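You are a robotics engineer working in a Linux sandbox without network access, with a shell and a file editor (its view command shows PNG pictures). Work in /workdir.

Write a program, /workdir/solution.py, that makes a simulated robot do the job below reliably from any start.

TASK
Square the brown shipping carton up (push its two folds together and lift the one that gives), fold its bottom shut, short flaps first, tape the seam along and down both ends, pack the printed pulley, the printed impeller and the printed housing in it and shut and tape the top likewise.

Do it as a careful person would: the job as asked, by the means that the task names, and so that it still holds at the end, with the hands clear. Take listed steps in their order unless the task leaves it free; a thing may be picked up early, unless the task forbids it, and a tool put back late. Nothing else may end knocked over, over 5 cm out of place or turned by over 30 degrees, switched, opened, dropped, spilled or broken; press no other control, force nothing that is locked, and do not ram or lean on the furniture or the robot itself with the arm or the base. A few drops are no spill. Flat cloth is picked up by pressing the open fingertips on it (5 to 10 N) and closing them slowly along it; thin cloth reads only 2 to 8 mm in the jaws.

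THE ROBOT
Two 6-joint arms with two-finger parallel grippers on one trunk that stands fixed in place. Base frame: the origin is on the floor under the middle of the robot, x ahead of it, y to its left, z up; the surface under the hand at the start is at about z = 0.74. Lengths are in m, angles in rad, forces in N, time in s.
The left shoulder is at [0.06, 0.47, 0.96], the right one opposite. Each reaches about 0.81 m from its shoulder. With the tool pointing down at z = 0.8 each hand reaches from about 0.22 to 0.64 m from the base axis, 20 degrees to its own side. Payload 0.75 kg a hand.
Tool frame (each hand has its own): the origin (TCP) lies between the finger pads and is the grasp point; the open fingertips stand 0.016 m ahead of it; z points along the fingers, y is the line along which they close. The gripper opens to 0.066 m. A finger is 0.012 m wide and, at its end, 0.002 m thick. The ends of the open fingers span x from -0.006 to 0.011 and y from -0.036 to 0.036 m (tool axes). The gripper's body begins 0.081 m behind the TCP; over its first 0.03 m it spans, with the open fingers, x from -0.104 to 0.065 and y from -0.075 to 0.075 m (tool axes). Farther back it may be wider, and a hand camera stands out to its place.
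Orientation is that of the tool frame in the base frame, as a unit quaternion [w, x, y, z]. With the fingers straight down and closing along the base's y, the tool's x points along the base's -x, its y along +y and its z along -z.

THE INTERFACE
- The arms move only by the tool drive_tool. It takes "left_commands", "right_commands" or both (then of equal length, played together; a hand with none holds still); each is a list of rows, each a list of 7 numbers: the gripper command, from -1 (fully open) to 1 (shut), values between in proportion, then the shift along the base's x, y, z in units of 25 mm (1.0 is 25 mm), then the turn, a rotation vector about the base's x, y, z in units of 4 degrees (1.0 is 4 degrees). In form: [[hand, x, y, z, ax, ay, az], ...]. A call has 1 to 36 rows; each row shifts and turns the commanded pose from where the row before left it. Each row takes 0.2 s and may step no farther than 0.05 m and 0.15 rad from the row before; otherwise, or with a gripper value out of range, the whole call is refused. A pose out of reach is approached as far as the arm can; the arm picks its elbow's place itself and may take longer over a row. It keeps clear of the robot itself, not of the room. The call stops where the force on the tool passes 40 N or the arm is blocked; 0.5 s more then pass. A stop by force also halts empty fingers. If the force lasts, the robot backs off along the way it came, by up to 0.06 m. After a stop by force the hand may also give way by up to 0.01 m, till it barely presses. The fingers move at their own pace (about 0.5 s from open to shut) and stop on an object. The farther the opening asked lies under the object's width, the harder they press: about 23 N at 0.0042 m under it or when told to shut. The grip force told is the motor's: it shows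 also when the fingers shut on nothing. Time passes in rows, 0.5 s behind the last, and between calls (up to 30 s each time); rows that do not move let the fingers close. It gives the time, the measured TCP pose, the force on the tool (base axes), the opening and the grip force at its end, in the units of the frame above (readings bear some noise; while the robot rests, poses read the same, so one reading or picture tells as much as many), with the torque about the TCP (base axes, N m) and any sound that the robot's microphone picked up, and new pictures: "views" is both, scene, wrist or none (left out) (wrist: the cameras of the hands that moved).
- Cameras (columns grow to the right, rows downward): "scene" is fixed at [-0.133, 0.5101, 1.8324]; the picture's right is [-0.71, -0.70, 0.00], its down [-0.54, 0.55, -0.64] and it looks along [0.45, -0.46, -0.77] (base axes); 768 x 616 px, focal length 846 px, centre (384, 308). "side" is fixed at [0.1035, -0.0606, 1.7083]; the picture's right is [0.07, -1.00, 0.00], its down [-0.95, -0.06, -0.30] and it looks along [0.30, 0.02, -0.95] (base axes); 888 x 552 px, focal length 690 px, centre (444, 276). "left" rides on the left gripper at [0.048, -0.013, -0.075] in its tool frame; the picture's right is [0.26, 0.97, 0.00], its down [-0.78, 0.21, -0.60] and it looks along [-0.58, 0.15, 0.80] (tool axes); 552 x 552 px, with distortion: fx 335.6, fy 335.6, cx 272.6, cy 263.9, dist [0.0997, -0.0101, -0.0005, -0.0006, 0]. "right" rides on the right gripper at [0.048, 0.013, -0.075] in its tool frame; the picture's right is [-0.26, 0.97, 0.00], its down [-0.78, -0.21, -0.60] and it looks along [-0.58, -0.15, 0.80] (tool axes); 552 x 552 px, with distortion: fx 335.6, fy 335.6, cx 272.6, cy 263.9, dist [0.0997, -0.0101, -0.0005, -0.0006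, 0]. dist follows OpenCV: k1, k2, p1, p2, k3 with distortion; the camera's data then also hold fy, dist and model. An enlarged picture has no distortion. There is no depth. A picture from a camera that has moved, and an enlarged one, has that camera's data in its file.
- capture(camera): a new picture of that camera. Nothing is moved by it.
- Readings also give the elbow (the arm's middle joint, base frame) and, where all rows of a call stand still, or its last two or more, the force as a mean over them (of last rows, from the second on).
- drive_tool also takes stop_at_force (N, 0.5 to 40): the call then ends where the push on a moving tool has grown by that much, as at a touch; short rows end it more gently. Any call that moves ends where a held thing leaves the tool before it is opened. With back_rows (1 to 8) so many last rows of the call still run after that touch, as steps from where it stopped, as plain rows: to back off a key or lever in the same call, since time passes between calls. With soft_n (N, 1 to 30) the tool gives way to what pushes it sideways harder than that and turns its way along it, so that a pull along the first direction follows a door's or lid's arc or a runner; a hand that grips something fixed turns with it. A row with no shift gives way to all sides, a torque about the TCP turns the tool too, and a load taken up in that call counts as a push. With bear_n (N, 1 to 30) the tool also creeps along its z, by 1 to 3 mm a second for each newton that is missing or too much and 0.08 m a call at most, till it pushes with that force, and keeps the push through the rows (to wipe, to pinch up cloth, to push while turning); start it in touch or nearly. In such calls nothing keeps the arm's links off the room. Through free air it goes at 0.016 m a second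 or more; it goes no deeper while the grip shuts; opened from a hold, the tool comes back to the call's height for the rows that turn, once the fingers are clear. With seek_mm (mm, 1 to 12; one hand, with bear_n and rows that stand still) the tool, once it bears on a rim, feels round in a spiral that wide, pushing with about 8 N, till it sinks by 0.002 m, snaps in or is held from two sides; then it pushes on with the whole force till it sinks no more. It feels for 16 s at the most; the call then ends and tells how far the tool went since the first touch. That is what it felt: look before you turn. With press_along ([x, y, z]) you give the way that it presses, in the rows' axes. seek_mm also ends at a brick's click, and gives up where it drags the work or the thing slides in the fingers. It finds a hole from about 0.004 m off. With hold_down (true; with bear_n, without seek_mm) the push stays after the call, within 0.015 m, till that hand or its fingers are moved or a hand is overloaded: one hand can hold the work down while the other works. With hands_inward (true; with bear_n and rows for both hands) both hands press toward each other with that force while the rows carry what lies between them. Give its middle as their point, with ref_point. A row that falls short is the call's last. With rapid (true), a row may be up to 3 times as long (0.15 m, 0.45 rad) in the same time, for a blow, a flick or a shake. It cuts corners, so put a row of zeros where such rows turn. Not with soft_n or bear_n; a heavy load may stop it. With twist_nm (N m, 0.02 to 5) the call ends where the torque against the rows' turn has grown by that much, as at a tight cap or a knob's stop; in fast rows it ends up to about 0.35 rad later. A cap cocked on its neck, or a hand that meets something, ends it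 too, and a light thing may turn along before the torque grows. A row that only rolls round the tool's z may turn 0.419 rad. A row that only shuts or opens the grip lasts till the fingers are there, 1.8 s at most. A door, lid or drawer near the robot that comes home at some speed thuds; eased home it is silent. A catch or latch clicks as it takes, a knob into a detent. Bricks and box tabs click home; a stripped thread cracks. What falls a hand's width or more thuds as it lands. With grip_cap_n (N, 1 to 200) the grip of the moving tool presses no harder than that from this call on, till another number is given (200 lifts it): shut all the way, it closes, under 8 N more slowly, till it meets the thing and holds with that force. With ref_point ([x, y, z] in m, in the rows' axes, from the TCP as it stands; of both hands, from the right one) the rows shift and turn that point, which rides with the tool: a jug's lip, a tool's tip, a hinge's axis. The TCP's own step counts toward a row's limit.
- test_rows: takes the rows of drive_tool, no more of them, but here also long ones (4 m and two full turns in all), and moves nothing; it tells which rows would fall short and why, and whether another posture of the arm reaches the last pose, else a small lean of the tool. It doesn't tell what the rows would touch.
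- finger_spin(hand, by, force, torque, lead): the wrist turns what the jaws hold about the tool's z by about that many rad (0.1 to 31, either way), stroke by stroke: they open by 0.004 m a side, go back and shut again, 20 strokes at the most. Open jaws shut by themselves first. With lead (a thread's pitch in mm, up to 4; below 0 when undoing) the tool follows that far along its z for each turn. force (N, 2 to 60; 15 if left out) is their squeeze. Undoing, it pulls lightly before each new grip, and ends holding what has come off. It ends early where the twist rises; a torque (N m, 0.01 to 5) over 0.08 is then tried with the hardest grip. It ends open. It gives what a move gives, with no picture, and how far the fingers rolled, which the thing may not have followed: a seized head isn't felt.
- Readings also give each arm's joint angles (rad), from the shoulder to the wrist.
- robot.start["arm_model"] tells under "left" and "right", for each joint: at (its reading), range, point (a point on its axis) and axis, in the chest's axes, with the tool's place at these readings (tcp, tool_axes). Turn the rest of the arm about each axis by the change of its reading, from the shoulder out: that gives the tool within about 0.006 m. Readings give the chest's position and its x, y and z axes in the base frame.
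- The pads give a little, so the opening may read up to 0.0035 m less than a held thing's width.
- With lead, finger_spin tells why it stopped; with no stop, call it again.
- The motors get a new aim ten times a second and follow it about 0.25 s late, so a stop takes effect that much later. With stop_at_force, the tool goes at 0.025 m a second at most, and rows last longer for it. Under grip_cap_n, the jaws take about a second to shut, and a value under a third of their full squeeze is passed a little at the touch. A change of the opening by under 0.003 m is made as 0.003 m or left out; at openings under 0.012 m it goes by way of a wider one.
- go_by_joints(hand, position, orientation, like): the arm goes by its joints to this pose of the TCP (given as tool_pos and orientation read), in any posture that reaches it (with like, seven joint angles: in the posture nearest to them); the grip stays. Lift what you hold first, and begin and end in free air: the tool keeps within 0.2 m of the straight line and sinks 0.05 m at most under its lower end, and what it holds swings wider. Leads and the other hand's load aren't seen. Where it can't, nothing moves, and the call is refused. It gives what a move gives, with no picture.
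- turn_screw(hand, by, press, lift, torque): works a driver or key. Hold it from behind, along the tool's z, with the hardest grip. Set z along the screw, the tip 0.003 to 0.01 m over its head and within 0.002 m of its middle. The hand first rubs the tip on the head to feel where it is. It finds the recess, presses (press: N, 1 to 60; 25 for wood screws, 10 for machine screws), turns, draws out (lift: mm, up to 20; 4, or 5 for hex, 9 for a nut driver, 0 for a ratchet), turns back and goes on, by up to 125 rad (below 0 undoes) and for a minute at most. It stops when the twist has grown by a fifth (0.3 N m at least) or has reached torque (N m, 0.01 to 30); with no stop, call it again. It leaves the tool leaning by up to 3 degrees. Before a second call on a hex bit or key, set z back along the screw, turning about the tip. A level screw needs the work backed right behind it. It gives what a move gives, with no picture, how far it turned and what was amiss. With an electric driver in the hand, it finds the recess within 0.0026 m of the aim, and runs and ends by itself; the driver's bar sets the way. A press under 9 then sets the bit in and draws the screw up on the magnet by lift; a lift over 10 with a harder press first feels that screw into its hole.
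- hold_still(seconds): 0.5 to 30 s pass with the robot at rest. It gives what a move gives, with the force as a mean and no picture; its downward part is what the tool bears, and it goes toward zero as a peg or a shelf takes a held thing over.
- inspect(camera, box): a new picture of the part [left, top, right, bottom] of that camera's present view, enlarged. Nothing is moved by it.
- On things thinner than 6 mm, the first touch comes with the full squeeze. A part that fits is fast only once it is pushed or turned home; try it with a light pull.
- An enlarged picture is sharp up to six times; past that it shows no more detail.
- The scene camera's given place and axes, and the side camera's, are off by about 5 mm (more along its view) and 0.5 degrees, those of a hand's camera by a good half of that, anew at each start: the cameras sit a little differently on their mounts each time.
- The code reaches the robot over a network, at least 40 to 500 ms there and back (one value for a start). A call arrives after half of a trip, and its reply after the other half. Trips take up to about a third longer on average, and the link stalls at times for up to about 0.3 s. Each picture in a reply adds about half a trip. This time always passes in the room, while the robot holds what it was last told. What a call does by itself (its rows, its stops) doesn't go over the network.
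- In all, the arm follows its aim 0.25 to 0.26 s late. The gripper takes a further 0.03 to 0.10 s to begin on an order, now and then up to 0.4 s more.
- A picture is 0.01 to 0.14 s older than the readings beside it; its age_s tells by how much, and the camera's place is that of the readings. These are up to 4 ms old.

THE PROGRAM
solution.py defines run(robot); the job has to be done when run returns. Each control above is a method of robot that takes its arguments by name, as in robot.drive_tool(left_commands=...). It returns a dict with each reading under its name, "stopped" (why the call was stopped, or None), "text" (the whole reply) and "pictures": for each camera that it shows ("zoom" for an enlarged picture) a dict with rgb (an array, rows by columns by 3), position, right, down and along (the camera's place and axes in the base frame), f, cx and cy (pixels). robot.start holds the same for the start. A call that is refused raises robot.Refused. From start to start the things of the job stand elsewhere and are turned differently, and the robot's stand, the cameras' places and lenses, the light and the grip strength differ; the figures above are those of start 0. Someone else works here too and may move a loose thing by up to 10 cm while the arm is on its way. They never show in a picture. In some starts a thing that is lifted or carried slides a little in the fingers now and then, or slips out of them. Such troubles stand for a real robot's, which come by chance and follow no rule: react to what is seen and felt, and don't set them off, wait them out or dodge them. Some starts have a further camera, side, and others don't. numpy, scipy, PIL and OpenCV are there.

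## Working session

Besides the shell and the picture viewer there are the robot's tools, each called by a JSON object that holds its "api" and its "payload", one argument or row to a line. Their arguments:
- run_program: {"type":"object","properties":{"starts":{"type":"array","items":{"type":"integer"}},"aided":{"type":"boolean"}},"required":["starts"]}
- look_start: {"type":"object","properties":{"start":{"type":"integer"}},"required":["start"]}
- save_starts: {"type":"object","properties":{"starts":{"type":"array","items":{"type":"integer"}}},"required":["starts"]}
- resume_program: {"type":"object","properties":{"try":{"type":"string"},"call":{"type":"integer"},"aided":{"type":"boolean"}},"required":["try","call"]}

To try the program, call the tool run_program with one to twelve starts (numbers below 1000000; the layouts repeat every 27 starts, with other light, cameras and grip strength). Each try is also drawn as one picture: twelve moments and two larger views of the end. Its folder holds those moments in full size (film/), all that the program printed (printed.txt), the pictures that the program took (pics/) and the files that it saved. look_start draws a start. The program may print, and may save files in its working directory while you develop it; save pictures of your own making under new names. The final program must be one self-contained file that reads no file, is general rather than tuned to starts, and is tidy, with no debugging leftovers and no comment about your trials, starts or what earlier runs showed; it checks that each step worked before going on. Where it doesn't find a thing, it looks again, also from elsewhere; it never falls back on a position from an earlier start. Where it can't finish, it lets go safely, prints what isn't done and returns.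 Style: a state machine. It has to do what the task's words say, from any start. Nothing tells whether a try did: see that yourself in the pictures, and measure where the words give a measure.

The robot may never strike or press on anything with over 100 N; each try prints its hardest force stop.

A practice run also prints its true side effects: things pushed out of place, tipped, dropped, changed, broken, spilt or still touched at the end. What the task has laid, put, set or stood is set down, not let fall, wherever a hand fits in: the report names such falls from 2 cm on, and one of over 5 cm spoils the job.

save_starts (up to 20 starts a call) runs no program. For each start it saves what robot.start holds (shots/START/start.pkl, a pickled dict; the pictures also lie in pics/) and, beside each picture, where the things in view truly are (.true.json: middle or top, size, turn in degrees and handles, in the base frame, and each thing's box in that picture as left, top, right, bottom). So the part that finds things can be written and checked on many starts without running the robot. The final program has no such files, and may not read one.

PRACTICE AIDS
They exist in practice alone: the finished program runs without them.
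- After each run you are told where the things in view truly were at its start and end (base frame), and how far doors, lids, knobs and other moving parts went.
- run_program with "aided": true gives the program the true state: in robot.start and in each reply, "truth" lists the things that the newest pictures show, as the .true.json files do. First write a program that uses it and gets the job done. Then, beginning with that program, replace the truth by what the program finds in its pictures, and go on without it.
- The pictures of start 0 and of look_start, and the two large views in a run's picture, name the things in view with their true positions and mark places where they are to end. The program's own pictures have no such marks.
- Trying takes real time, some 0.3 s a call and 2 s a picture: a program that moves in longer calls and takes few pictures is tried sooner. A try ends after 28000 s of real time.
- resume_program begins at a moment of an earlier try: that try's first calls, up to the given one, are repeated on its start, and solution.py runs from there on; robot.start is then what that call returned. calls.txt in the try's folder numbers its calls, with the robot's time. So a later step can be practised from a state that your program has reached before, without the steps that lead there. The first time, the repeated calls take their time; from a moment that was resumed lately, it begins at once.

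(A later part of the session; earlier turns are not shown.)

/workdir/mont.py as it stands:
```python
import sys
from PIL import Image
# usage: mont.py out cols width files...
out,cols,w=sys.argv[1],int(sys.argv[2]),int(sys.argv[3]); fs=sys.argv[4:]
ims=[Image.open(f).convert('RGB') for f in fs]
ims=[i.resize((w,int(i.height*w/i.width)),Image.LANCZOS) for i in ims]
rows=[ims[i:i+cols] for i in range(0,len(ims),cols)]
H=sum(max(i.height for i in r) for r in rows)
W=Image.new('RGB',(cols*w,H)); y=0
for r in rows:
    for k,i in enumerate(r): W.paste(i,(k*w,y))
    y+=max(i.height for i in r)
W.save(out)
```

{"api": "resume_program", "payload": {
  "try": "036_start15",
  "call": 153,
  "aided": true
}}

```text
start 15: the program ran to its end; ended at 264 s after 21 calls; force stops 0; side effects: order carton front bottom is still touched; order gun is still touched; picture: runs/044_start15/film.png
truly, at the start (base frame, m): brown shipping carton middle [0.37, -0.095, 0.742], turned -90.0 degrees; printed pulley middle [0.282, 0.121, 0.755], turned -2.0 degrees; brown shipping carton inside top [0.325, -0.095, 0.818], turned -90.0 degrees; printed impeller middle [0.585, 0.117, 0.754], turned 124.0 degrees; printed housing middle [0.429, 0.256, 0.757], turned -140.0 degrees; brown shipping carton left wall middle [0.37, -0.06, 0.748], turned to 2.0 degrees (shut 90.0, open 0.0); brown shipping carton left bottom flap middle [0.285, -0.06, 0.748], turned to 0.0 degrees (shut 90.0, open 0.0); brown shipping carton front bottom flap middle [0.281, -0.095, 0.742], turned to 0.0 degrees (shut 90.0, open 0.0); brown shipping carton back wall middle [0.37, -0.245, 0.751], turned to 178.0 degrees (shut 90.0, open 0.0); brown shipping carton back bottom flap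 middle [0.281, -0.245, 0.751], turned to 0.0 degrees (shut 90.0, open 0.0); brown shipping carton left top flap middle [0.455, -0.06, 0.748], turned to 0.0 degrees (shut 90.0, open 0.0); brown shipping carton front top flap middle [0.459, -0.095, 0.742], turned to 0.0 degrees (shut 90.0, open 0.0); brown shipping carton right wall middle [0.37, -0.28, 0.744], turned to 2.0 degrees (shut 90.0, open 0.0); brown shipping carton back top flap middle [0.459, -0.245, 0.751], turned to 0.0 degrees (shut 90.0, open 0.0); brown shipping carton right bottom flap middle [0.285, -0.28, 0.744], turned to -0.0 degrees (shut 90.0, open 0.0); brown shipping carton right top flap middle [0.455, -0.28, 0.744], turned to -0.0 degrees (shut 90.0, open 0.0)
truly, at the end (base frame, m): brown shipping carton middle [0.377, 0.047, 0.866], turned -178.0 degrees; printed pulley middle [0.308, 0.424, 0.755], turned 60.0 degrees; brown shipping carton inside top [0.381, -0.029, 0.911], turned -178.0 degrees; printed impeller middle [0.585, 0.117, 0.754], turned 124.0 degrees; printed housing middle [0.324, 0.523, 0.757], turned 180.0 degrees; brown shipping carton right bottom flap middle [0.304, -0.034, 0.912], turned to 91.5 degrees (shut 90.0, open 0.0); brown shipping carton back bottom flap middle [0.376, -0.068, 0.917], turned to 90.4 degrees (shut 90.0, open 0.0); brown shipping carton front bottom flap middle [0.379, 0.009, 0.917], turned to 90.4 degrees (shut 90.0, open 0.0); blue tape gun middle [0.453, -0.03, 1.078], turned 1.0 degrees; brown shipping carton right wall middle [0.266, -0.034, 0.866], turned to 87.5 degrees (shut 90.0, open 0.0); brown shipping carton back wall middle [0.378, -0.106, 0.866], turned to 92.5 degrees (shut 90.0, open 0.0); brown shipping carton left bottom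 flap middle [0.451, -0.025, 0.911], turned to 93.4 degrees (shut 90.0, open 0.0); brown shipping carton left wall middle [0.489, -0.025, 0.866], turned to 87.5 degrees (shut 90.0, open 0.0); brown shipping carton right top flap middle [0.266, -0.034, 0.781], turned to 0.0 degrees (shut 90.0, open 0.0); brown shipping carton front top flap middle [0.377, 0.047, 0.778], turned to 0.9 degrees (shut 90.0, open 0.0); brown shipping carton back top flap middle [0.378, -0.106, 0.778], turned to 0.6 degrees (shut 90.0, open 0.0)
truly, parts that move: brown shipping carton left wall turns from 90 (shut) to 0 (open) degrees: 2 at the start, 2 to 87.5 on the way, 87.5 at the end; brown shipping carton left bottom flap turns from 90 (shut) to 0 (open) degrees: 0 at the start, 0 to 93.4 on the way, 93.4 at the end; brown shipping carton front bottom flap turns from 90 (shut) to 0 (open) degrees: 0 at the start, 0 to 90.4 on the way, 90.4 at the end; brown shipping carton back wall turns from 90 (shut) to 0 (open) degrees: 178 at the start, 92.5 to 178 on the way, 92.5 at the end; brown shipping carton back bottom flap turns from 90 (shut) to 0 (open) degrees: 0 at the start, 0 to 90.4 on the way, 90.4 at the end; brown shipping carton left top flap turns from 90 (shut) to 0 (open) degrees: 0 at the start, 0 to 0 on the way, 0 at the end; brown shipping carton front top flap turns from 90 (shut) to 0 (open) degrees: 0 at the start, 0 to 0.9 on the way, 0.9 at the end; brown shipping carton right wall turns from 90 (shut) to 0 (open) degrees: 2 at the start, 2 to 87.5 on the way, 87.5 at the end
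   (0.145, -0.05, -17, 0, 0) side 0.000 [143.   8. -60.] 0.0219 [-0.13, 0.29, 0.0] []
   (0.1255, -0.05, -17, -3, 0) side 0.000 [127.   5. -52.] 0.0219 [-0.24, -0.83, 0.0] []
   (0.1255, -0.04, -17, -3, 1) side 0.000 [122.   7. -41.] 0.0219 [0.17, -0.55, -0.02] []
   (0.1255, -0.04, -17, -4, 1) side 0.000 [120.   8. -35.] 0.0219 [0.23, -0.78, 0.0] ['rip']
wall #163 roller [121   3 -35] al -15 F [  0  -5 -11] gap 0.0219 (7.0, 92) (array([ 0.378, -0.029,  0.866]), [90, 90])  ['rip']
   (0.1255, -0.03, -17, -4, 2) side 0.000 [120.  10. -21.] 0.0219 [0.18, -0.78, 0.03] []
   (0.1255, -0.02, -17, -4, 2) side 0.000 [119.  10. -12.] 0.0219 [0.17, -0.82, 0.04] ['rip']
   (0.1255, -0.01, -17, -4, 2) side 0.000 [117.  14.   1.] 0.0219 [-0.05, -0.7, 0.1] ['rip']
   (0.1255, 0, -17, -4, 2) side 0.000 [108.  19.  10.] 0.0219 [-0.08, -0.41, 0.02] []
   (0.0975, 0.012, -13, -1, -5) side -0.005 [88. 11. 11.] 0.0219 [0.13, -0.12, -0.07] ['rip']
on top #170 roller [88  7 11] al -12 F [4 4 7] gap 0.0219 (8.0, 91) (array([ 0.378, -0.029,  0.866]), [90, 90])  ['rip']
   (0.085, 0.012, -10, -1.5, -8) side -0.003 [78.  1. 11.] 0.0219 [0.0, -0.14, 0.04] []
   (0.075, 0.012, -10, -1.5, -8) side 0.000 [71. -2. 11.] 0.0219 [-0.09, 0.08, 0.03] ['rip']
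   (0.065, 0.012, -10, -1.5, -8) side 0.001 [63.  1. 11.] 0.0219 [-0.22, -0.08, 0.16] []
   (0.055, 0.012, -10, -1.5, -8) side 0.002 [52.  1. 12.] 0.0219 [-0.12, -0.05, 0.17] ['rip']
```

```bash
cd /workdir
ls shots/0 shots/0/pics; python mont.py /tmp/m.png 3 660 $(for i in 1 3 6 9 12 14 18 22 24; do ls shots/$i/pics/*side.png; done)
```

```text
shots/0:
pics
start.pkl

shots/0/pics:
000_left.json
000_left.png
000_left.true.json
000_right.json
000_right.png
000_right.true.json
000_scene.json
000_scene.png
000_scene.true.json
000_side.json
000_side.png
000_side.true.json
```

View /tmp/m.png

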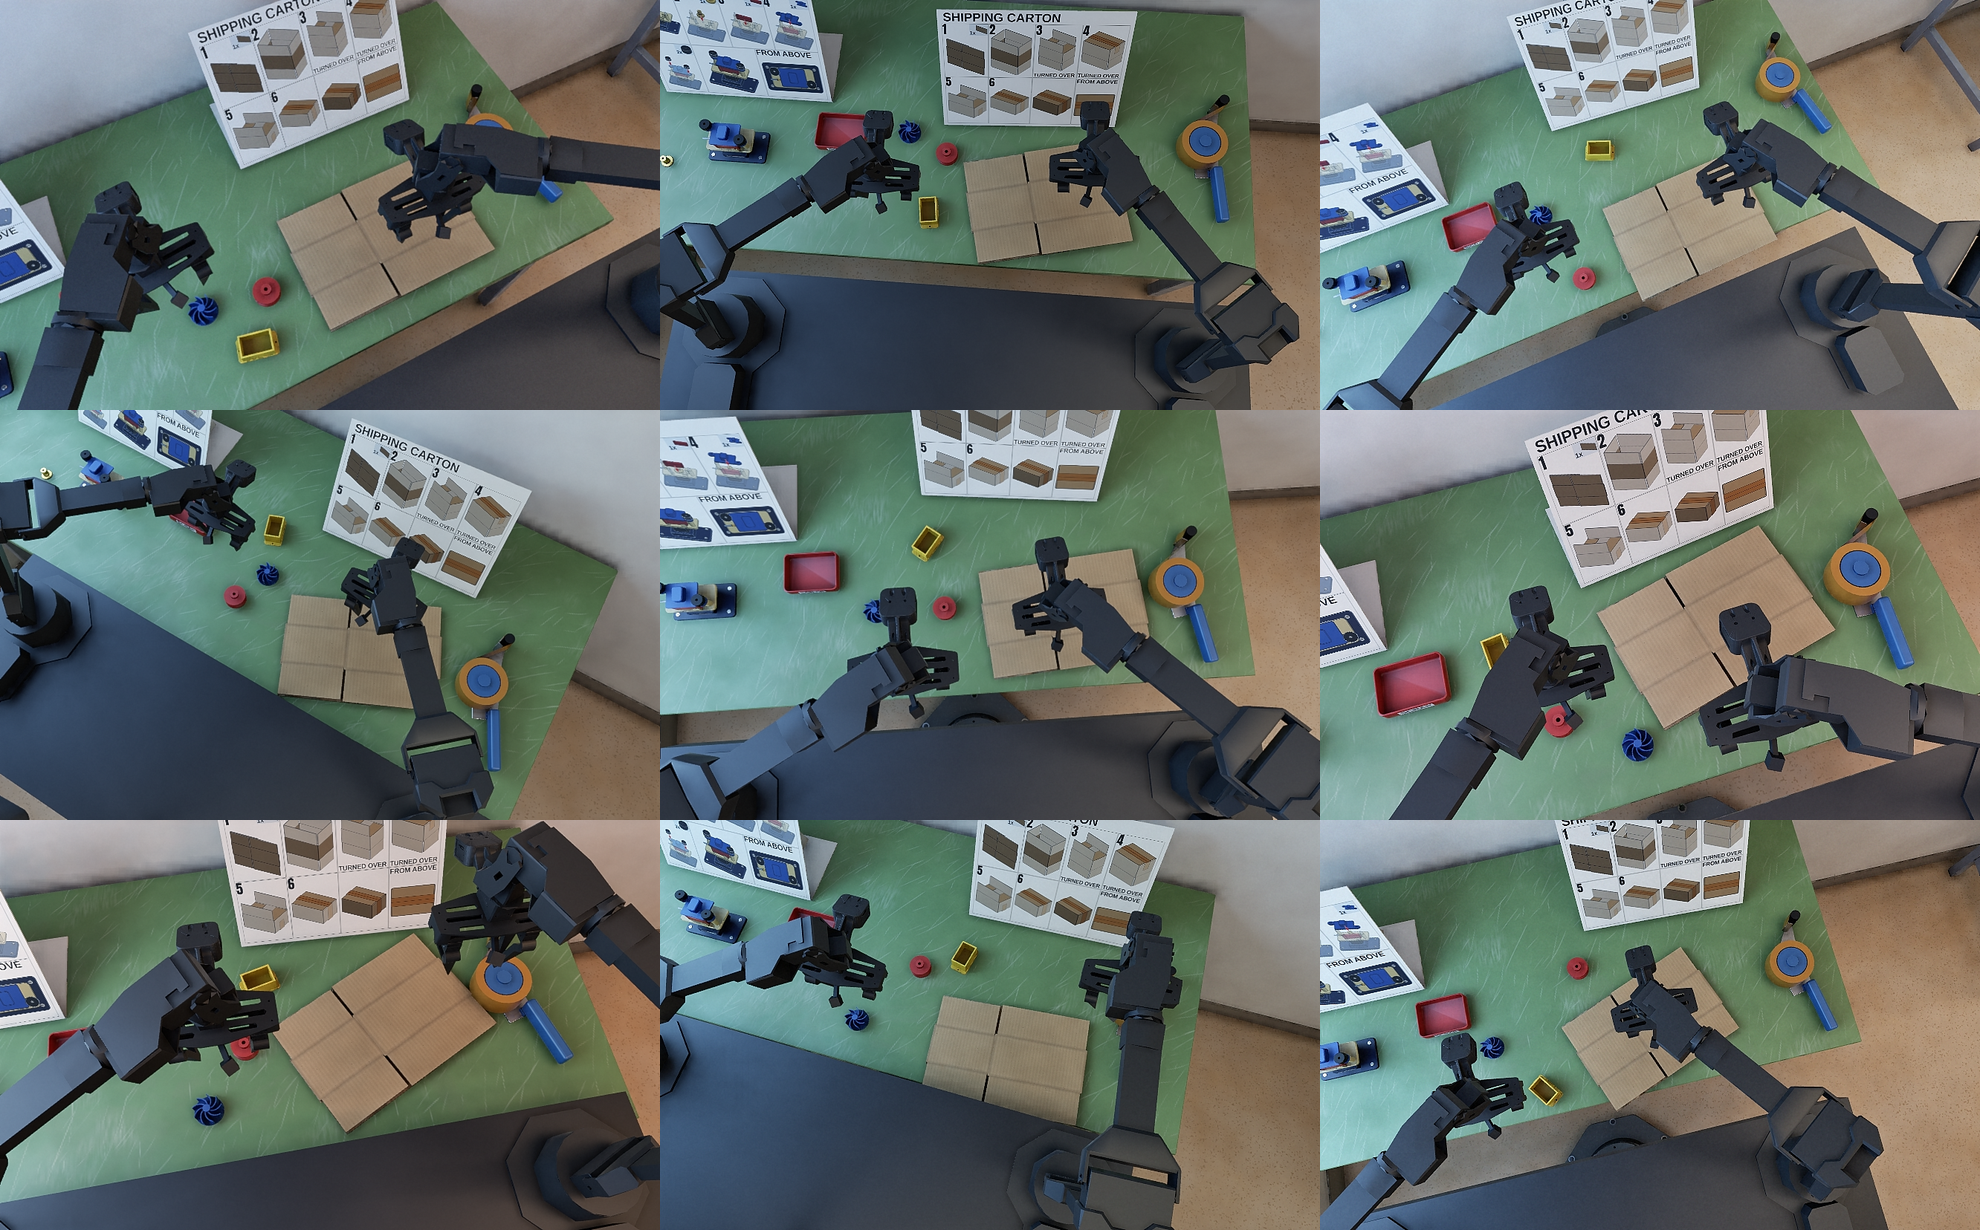

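```bash
cd /workdir && ls src dev && wc -l src/* dev/*
```

```text
dev:
a1.py
a2.py
a3.py
a4.py
a5.py
a6.py
a7.py
a8.py
base.py
cam.py
dbg.py
e1.py
e10.py
e11.py
e12.py
e13.py
e14.py
e15.py
e2.py
e3.py
e4.py
e5.py
e6.py
e7.py
e8.py
e9.py
h.py
kin.py
lib.py
mk.sh
p.sh
r1.py
t.py

src:
10_geo.py
20_arms.py
30_cams.py
40_carton.py
  137 src/10_geo.py
  180 src/20_arms.py
  179 src/30_cams.py
   53 src/40_carton.py
   54 dev/a1.py
   33 dev/a2.py
   13 dev/a3.py
   27 dev/a4.py
   19 dev/a5.py
   10 dev/a6.py
    8 dev/a7.py
    5 dev/a8.py
   68 dev/base.py
   26 dev/cam.py
   11 dev/dbg.py
   28 dev/e1.py
  117 dev/e10.py
   11 dev/e11.py
   38 dev/e12.py
   73 dev/e13.py
   25 dev/e14.py
   12 dev/e15.py
   21 dev/e2.py
   18 dev/e3.py
   18 dev/e4.py
   20 dev/e5.py
   24 dev/e6.py
   26 dev/e7.py
   39 dev/e8.py
   18 dev/e9.py
  112 dev/h.py
   28 dev/kin.py
    4 dev/lib.py
   11 dev/mk.sh
    4 dev/p.sh
   21 dev/r1.py
    4 dev/t.py
 1495 total
```

```bash
cd /workdir && cat src/10_geo.py src/20_arms.py
```

```text
import math

import cv2
import numpy as np
from scipy.optimize import least_squares
from scipy.spatial.transform import Rotation

# ---------------------------------------------------------------- geometry

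TABLE = 0.74
TIP = 0.016  # from the grasp point to the fingertips
HANDS = ("left", "right")
SIDE = {"left": 1.0, "right": -1.0}
rad, deg = math.radians, math.degrees


def vec(*a):
    return np.array(a, float)


EX, EY, EZ = np.eye(3)


def norm(v):
    return float(np.linalg.norm(v))


def unit(v):
    return np.asarray(v, float) / norm(v)


def turn(v):
    """Rotation matrix of a rotation vector."""
    return cv2.Rodrigues(np.asarray(v, float))[0]


def turn_of(R):
    """Rotation vector of a rotation matrix."""
    return Rotation.from_matrix(R).as_rotvec()


def heading(a):
    return vec(math.cos(a), math.sin(a), 0)


def wrap(a, period=2 * math.pi):
    return (a + period / 2) % period - period / 2


def axes(z, x=None, y=None):
    """Tool axes with the fingers along z, and x or y as near as can be to the one given."""
    z = unit(z)
    x = np.cross(y, z) if x is None else np.asarray(x, float)
    x = unit(x - z * (x @ z))
    return np.column_stack([x, np.cross(z, x), z])


def slanted(toward, dip):
    """The direction that points along a level vector and dips by so many degrees."""
    return unit(toward) * math.cos(rad(dip)) - EZ * math.sin(rad(dip))


class Pose:
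    """A place and three axes."""

    def __init__(self, p, R):
        self.p, self.R = np.asarray(p, float), np.asarray(R, float)

    def __matmul__(self, other):
        if isinstance(other, Pose):
            return Pose(self.p + self.R @ other.p, self.R @ other.R)
        return self.p + np.asarray(other, float) @ self.R.T

    def __add__(self, shift):
        return Pose(self.p + shift, self.R)

    def __sub__(self, shift):
        return Pose(self.p - shift, self.R)

    def inverse(self):
        return Pose(-self.R.T @ self.p, self.R.T)

    def about(self, centre, rotvec):
        S = turn(rotvec)
        return Pose(centre + S @ (self.p - centre), S @ self.R)

    def toward(self, other, t):
        return Pose(self.p + t * (other.p - self.p), turn(t * turn_of(other.R @ self.R.T)) @ self.R)

    def apart(self, other):
        return norm(other.p - self.p), norm(turn_of(other.R @ self.R.T))


class Trouble(Exception):
    """A step did not work out."""


# -------------------------------------------------------------- kinematics

SHOULDER = {hand: vec(0.06, 0.47 * SIDE[hand], 0.96) for hand in HANDS}
UPPER_ARM, ELBOW_SET, FOREARM, WRIST = math.hypot(0.3, 0.06), math.atan2(0.06, 0.3), 0.3, 0.2
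JOINT_RANGE = np.array([[-3.05, 3.05], [-1.81, 1.22], [0.035, 3.10], [-3.05, 3.05], [-1.83, 2.19], [-3.05, 3.05]])
FLANGE = np.array([[0, 0, 1.0], [0, 1, 0], [-1, 0, 0]])


def links(hand, q):
    """The tool's pose, the elbow and the wrist at these joint angles."""
    s = -SIDE[hand]
    waist = turn(EZ * s * q[0])
    elbow = SHOULDER[hand] + waist @ turn(EY * (q[1] + ELBOW_SET)) @ EZ * UPPER_ARM
    forearm = waist @ turn(EY * (q[1] + q[2] - math.pi / 2))
    wrist = elbow + forearm @ EX * FOREARM
    tool = forearm @ turn(EX * s * q[3]) @ turn(EY * q[4]) @ turn(EX * s * q[5])
    return Pose(wrist + tool @ EX * WRIST, tool @ FLANGE), elbow, wrist


def forward(hand, q):
    return links(hand, q)[0]


def inverse(hand, pose, margin=0.0):
    """Joint angles for a pose (elbow up, wrist bent forward), or None if out of reach."""
    s = -SIDE[hand]
    d = pose.p - pose.R[:, 2] * WRIST - SHOULDER[hand]
    span, out = norm(d), math.hypot(d[0], d[1])
    c = (UPPER_ARM ** 2 + span ** 2 - FOREARM ** 2) / (2 * UPPER_ARM * span)
    if abs(c) > 1:
        return None
    waist, lean = math.atan2(d[1], d[0]), math.atan2(out, d[2]) - math.acos(c)
    dip = math.atan2(UPPER_ARM * math.cos(lean) - d[2], out - UPPER_ARM * math.sin(lean))
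    M = (turn(EZ * waist) @ turn(EY * dip)).T @ pose.R @ FLANGE.T
    q = vec(s * waist, lean - ELBOW_SET, dip - lean + ELBOW_SET + math.pi / 2, s * math.atan2(M[1, 0], -M[2, 0]),
            math.acos(np.clip(M[0, 0], -1, 1)), s * math.atan2(M[0, 1], M[0, 2]))
    inside = (q > JOINT_RANGE[:, 0] + margin).all() and (q < JOINT_RANGE[:, 1] - margin).all()
    return q if inside and q[4] > margin else None


# -------------------------------------------------------------------- arms

OPEN, SHUT = -1.0, 1.0
ROW_SHIFT, ROW_TURN, ROWS = 0.045, 0.14, 36
DRAG = np.radians([0.2, 0.65, 0.6, 0.2, 0.25, 0.3])  # how far friction keeps each joint behind its command
STIFFNESS = vec(70, 280, 260, 22, 65, 13)  # of the joints, N m a rad
SAG = 9.0  # the arm hangs under its command as if this force pulled at the wrist


def opening(width):
    """The gripper command for this gap between the fingers."""
    return 1 - 2 * min(width / 0.066, 1)


def torques(hand, q, push, contact, weight, centre):
    """The joint torques that hold up the arm and a weight and make the contact point push with this force."""
    def work(q):
        tool, _, wrist = links(hand, q)
        return (tool @ contact) @ push + (tool @ centre)[2] * weight + tool.p[2] + SAG * wrist[2]

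    here = work(q)
    return vec(*((work(q + step) - here) / 1e-5 for step in np.eye(6) * 1e-5))


class Arms:
    """Moves the hands to true poses: the joints' zero errors, their give and their friction are made up for."""

    def __init__(self, robot):
        self.robot, self.reading = robot, robot.start
        self.zero = {hand: np.zeros(6) for hand in HANDS}
        self.grip = {hand: OPEN if self.gap(hand) > 0.06 else SHUT for hand in HANDS}
        self.sent, self.aim, self.lead, self.trim, self.push, self.anchored = {}, {}, {}, {}, {}, {}
        self.contact = {hand: EZ * TIP for hand in HANDS}
        self.load = {hand: (0.0, np.zeros(3)) for hand in HANDS}
        for hand in HANDS:
            self.restart(hand)

    def restart(self, hand):
        """The robot's command has fallen back to about where the hand is."""
        self.sent[hand], self.aim[hand], self.anchored[hand] = self.told_pose(hand), self.joints(hand), False
        self.lead[hand], self.trim[hand], self.push[hand] = np.zeros(6), np.zeros(6), np.zeros(3)

    def command(self, hand):
        """The pose to ask for, so that the joints get to their aim and the hand pushes as it should."""
        q = self.aim[hand]
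        give = torques(hand, q, self.push[hand], self.contact[hand], *self.load[hand]) / STIFFNESS
        return forward(hand, q - self.zero[hand] + self.lead[hand] + self.trim[hand] + give)

    def anchor(self, hand, q):
        """Goes to these joint angles by an absolute command, so that later steps count from a known pose."""
        self.restart(hand)
        self.aim[hand] = q
        pose = self.command(hand)
        x, y, z, w = Rotation.from_matrix(pose.R).as_quat().tolist()
        self.reading = self.robot.go_by_joints(hand=hand, position=pose.p.tolist(), orientation=[w, x, y, z],
                                               like=np.insert(q - self.zero[hand], 2, 0).tolist())
        self.sent[hand], self.anchored[hand] = pose, True
        if self.reading["stopped"]:
            self.restart(hand)

    def set_zero(self, hand, zero):
        self.aim[hand] = self.aim[hand] + zero - self.zero[hand]
        self.zero[hand] = zero

    def told_pose(self, hand):
        w, x, y, z = self.reading[hand + "_orientation"]
        return Pose(self.reading[hand + "_tool_pos"], Rotation.from_quat([x, y, z, w]).as_matrix())

    def told_joints(self, hand):
        return np.delete(np.array(self.reading[hand + "_joint angles"], float), 2)

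    def joints(self, hand):
        return self.told_joints(hand) + self.zero[hand]

    def pose(self, hand):
        return forward(hand, self.joints(hand))

    def goal(self, hand):
        return forward(hand, self.aim[hand])

    def miss(self, hand):
        """How far the hand stands from its goal."""
        return self.pose(hand).p - self.goal(hand).p

    def gap(self, hand):
        return self.reading[hand + "_finger_gap"]

    @staticmethod
    def solve(hand, pose):
        q = inverse(hand, pose)
        if q is None:
            raise Trouble("the %s hand cannot reach %s" % (hand, np.round(pose.p, 3)))
        return q

    def play(self, tracks, push=None, rest=0, **options):
        """Plays lists of joint angles, one a row, while the pushes change to those given. False after a stop."""
        moving = max(len(track) for track in tracks.values())
        ramps = {hand: (push or {}).get(hand, self.push[hand]) for hand in tracks}
        ramps = {hand: ramp if np.ndim(ramp) == 2 else np.linspace(self.push[hand], ramp, moving + 1)[1:]
                 for hand, ramp in ramps.items()}
        for first in range(0, moving + rest, ROWS):
            commands = {}
            for hand, track in tracks.items():
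                rows = commands[hand + "_commands"] = []
                for i in range(first, min(moving + rest, first + ROWS)):
                    q = track[min(i, len(track) - 1)]
                    self.lead[hand] = np.clip(self.lead[hand] + 4 * (q - self.aim[hand]), -DRAG, DRAG)
                    self.trim[hand] = self.trim[hand] * math.exp(-norm(q - self.aim[hand]) / 0.7)
                    self.aim[hand], self.push[hand] = q, ramps[hand][min(i, moving - 1)]
                    was, now = self.sent[hand], self.command(hand)
                    shift, angle = was.apart(now)
                    self.sent[hand] = now = was.toward(now, 1 / max(1, shift / 0.0495, angle / 0.149))
                    rows.append([self.grip[hand], *((now.p - was.p) / 0.025).tolist(),
                                 *(turn_of(now.R @ was.R.T) / rad(4)).tolist()])
            self.reading = self.robot.drive_tool(**commands, **options)
            if self.reading["stopped"]:
                for hand in tracks:
                    self.restart(hand)
                return False
        return True

    def follow(self, paths, step=ROW_SHIFT, twist=ROW_TURN, pushes=None, **options):
        """The hands pass through their lists of poses together, on straight lines, with a push for each pose."""
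        last = {hand: self.goal(hand) for hand in paths}
        tracks, ramps = {hand: [] for hand in paths}, {hand: [self.push[hand]] for hand in pushes or ()}
        for i in range(max(len(path) for path in paths.values())):
            goals = {hand: path[min(i, len(path) - 1)] for hand, path in paths.items()}
            spans = [last[hand].apart(goals[hand]) for hand in paths]
            count = max(1, *(math.ceil(max(shift / step, angle / twist)) for shift, angle in spans))
            for hand in paths:
                tracks[hand] += [self.solve(hand, last[hand].toward(goals[hand], (k + 1) / count)) for k in range(count)]
            for hand, ramp in ramps.items():
                ramp += list(np.linspace(ramp[-1], pushes[hand][i], count + 1)[1:])
            last = goals
        if pushes:
            options["push"] = {hand: ramp[1:] for hand, ramp in ramps.items()}
        return self.play(tracks, **options)

    def move(self, goals, **options):
        return self.follow({hand: [goal] for hand, goal in goals.items()}, **options)

    def shift(self, shifts, **options):
        return self.move({hand: self.goal(hand) + shift for hand, shift in shifts.items()}, **options)

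    def swing(self, goals, **options):
        """The hands go to poses, or to joint angles, by their joints."""
        tracks = {}
        for hand, goal in goals.items():
            start, end = self.aim[hand], self.solve(hand, goal) if isinstance(goal, Pose) else goal
            ts = np.linspace(0, 1, 21)
            poses = [forward(hand, start + t * (end - start)) for t in ts]
            spans = [a.apart(b) for a, b in zip(poses, poses[1:])]
            least = np.abs(end - start).max() / 20 / 0.2 + 1e-6
            cost = np.cumsum([0] + [max(shift / ROW_SHIFT, angle / ROW_TURN, least) for shift, angle in spans])
            marks = np.linspace(0, cost[-1], math.ceil(cost[-1]) + 1)[1:]
            tracks[hand] = [start + t * (end - start) for t in np.interp(marks, cost, ts)]
        return self.play(tracks, **options)

    def press(self, push, rows=4, **options):
        """The hands keep their aims and change how they push."""
        return self.play({hand: [self.aim[hand]] * rows for hand in push}, push=push, **options)

    def set_grip(self, grips, **options):
        self.grip.update(grips)
        return self.play({hand: [self.aim[hand]] * 2 for hand in grips}, **options)

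    def settle(self, hands, within=0.0015, tries=3):
        """Corrects what is left of the joints' errors, in free air."""
        for _ in range(tries):
            off = [hand for hand in hands if norm(self.miss(hand)) > within]
            if not off:
                break
            for hand in off:
                error = self.aim[hand] - self.joints(hand)
                error[np.abs(error) < rad(0.1)] = 0
                self.trim[hand] = self.trim[hand] + error
                self.lead[hand] = np.where(error * self.lead[hand] < 0, 0.5 * DRAG * np.sign(error), self.lead[hand])
            self.play({hand: [self.aim[hand]] for hand in off})
```

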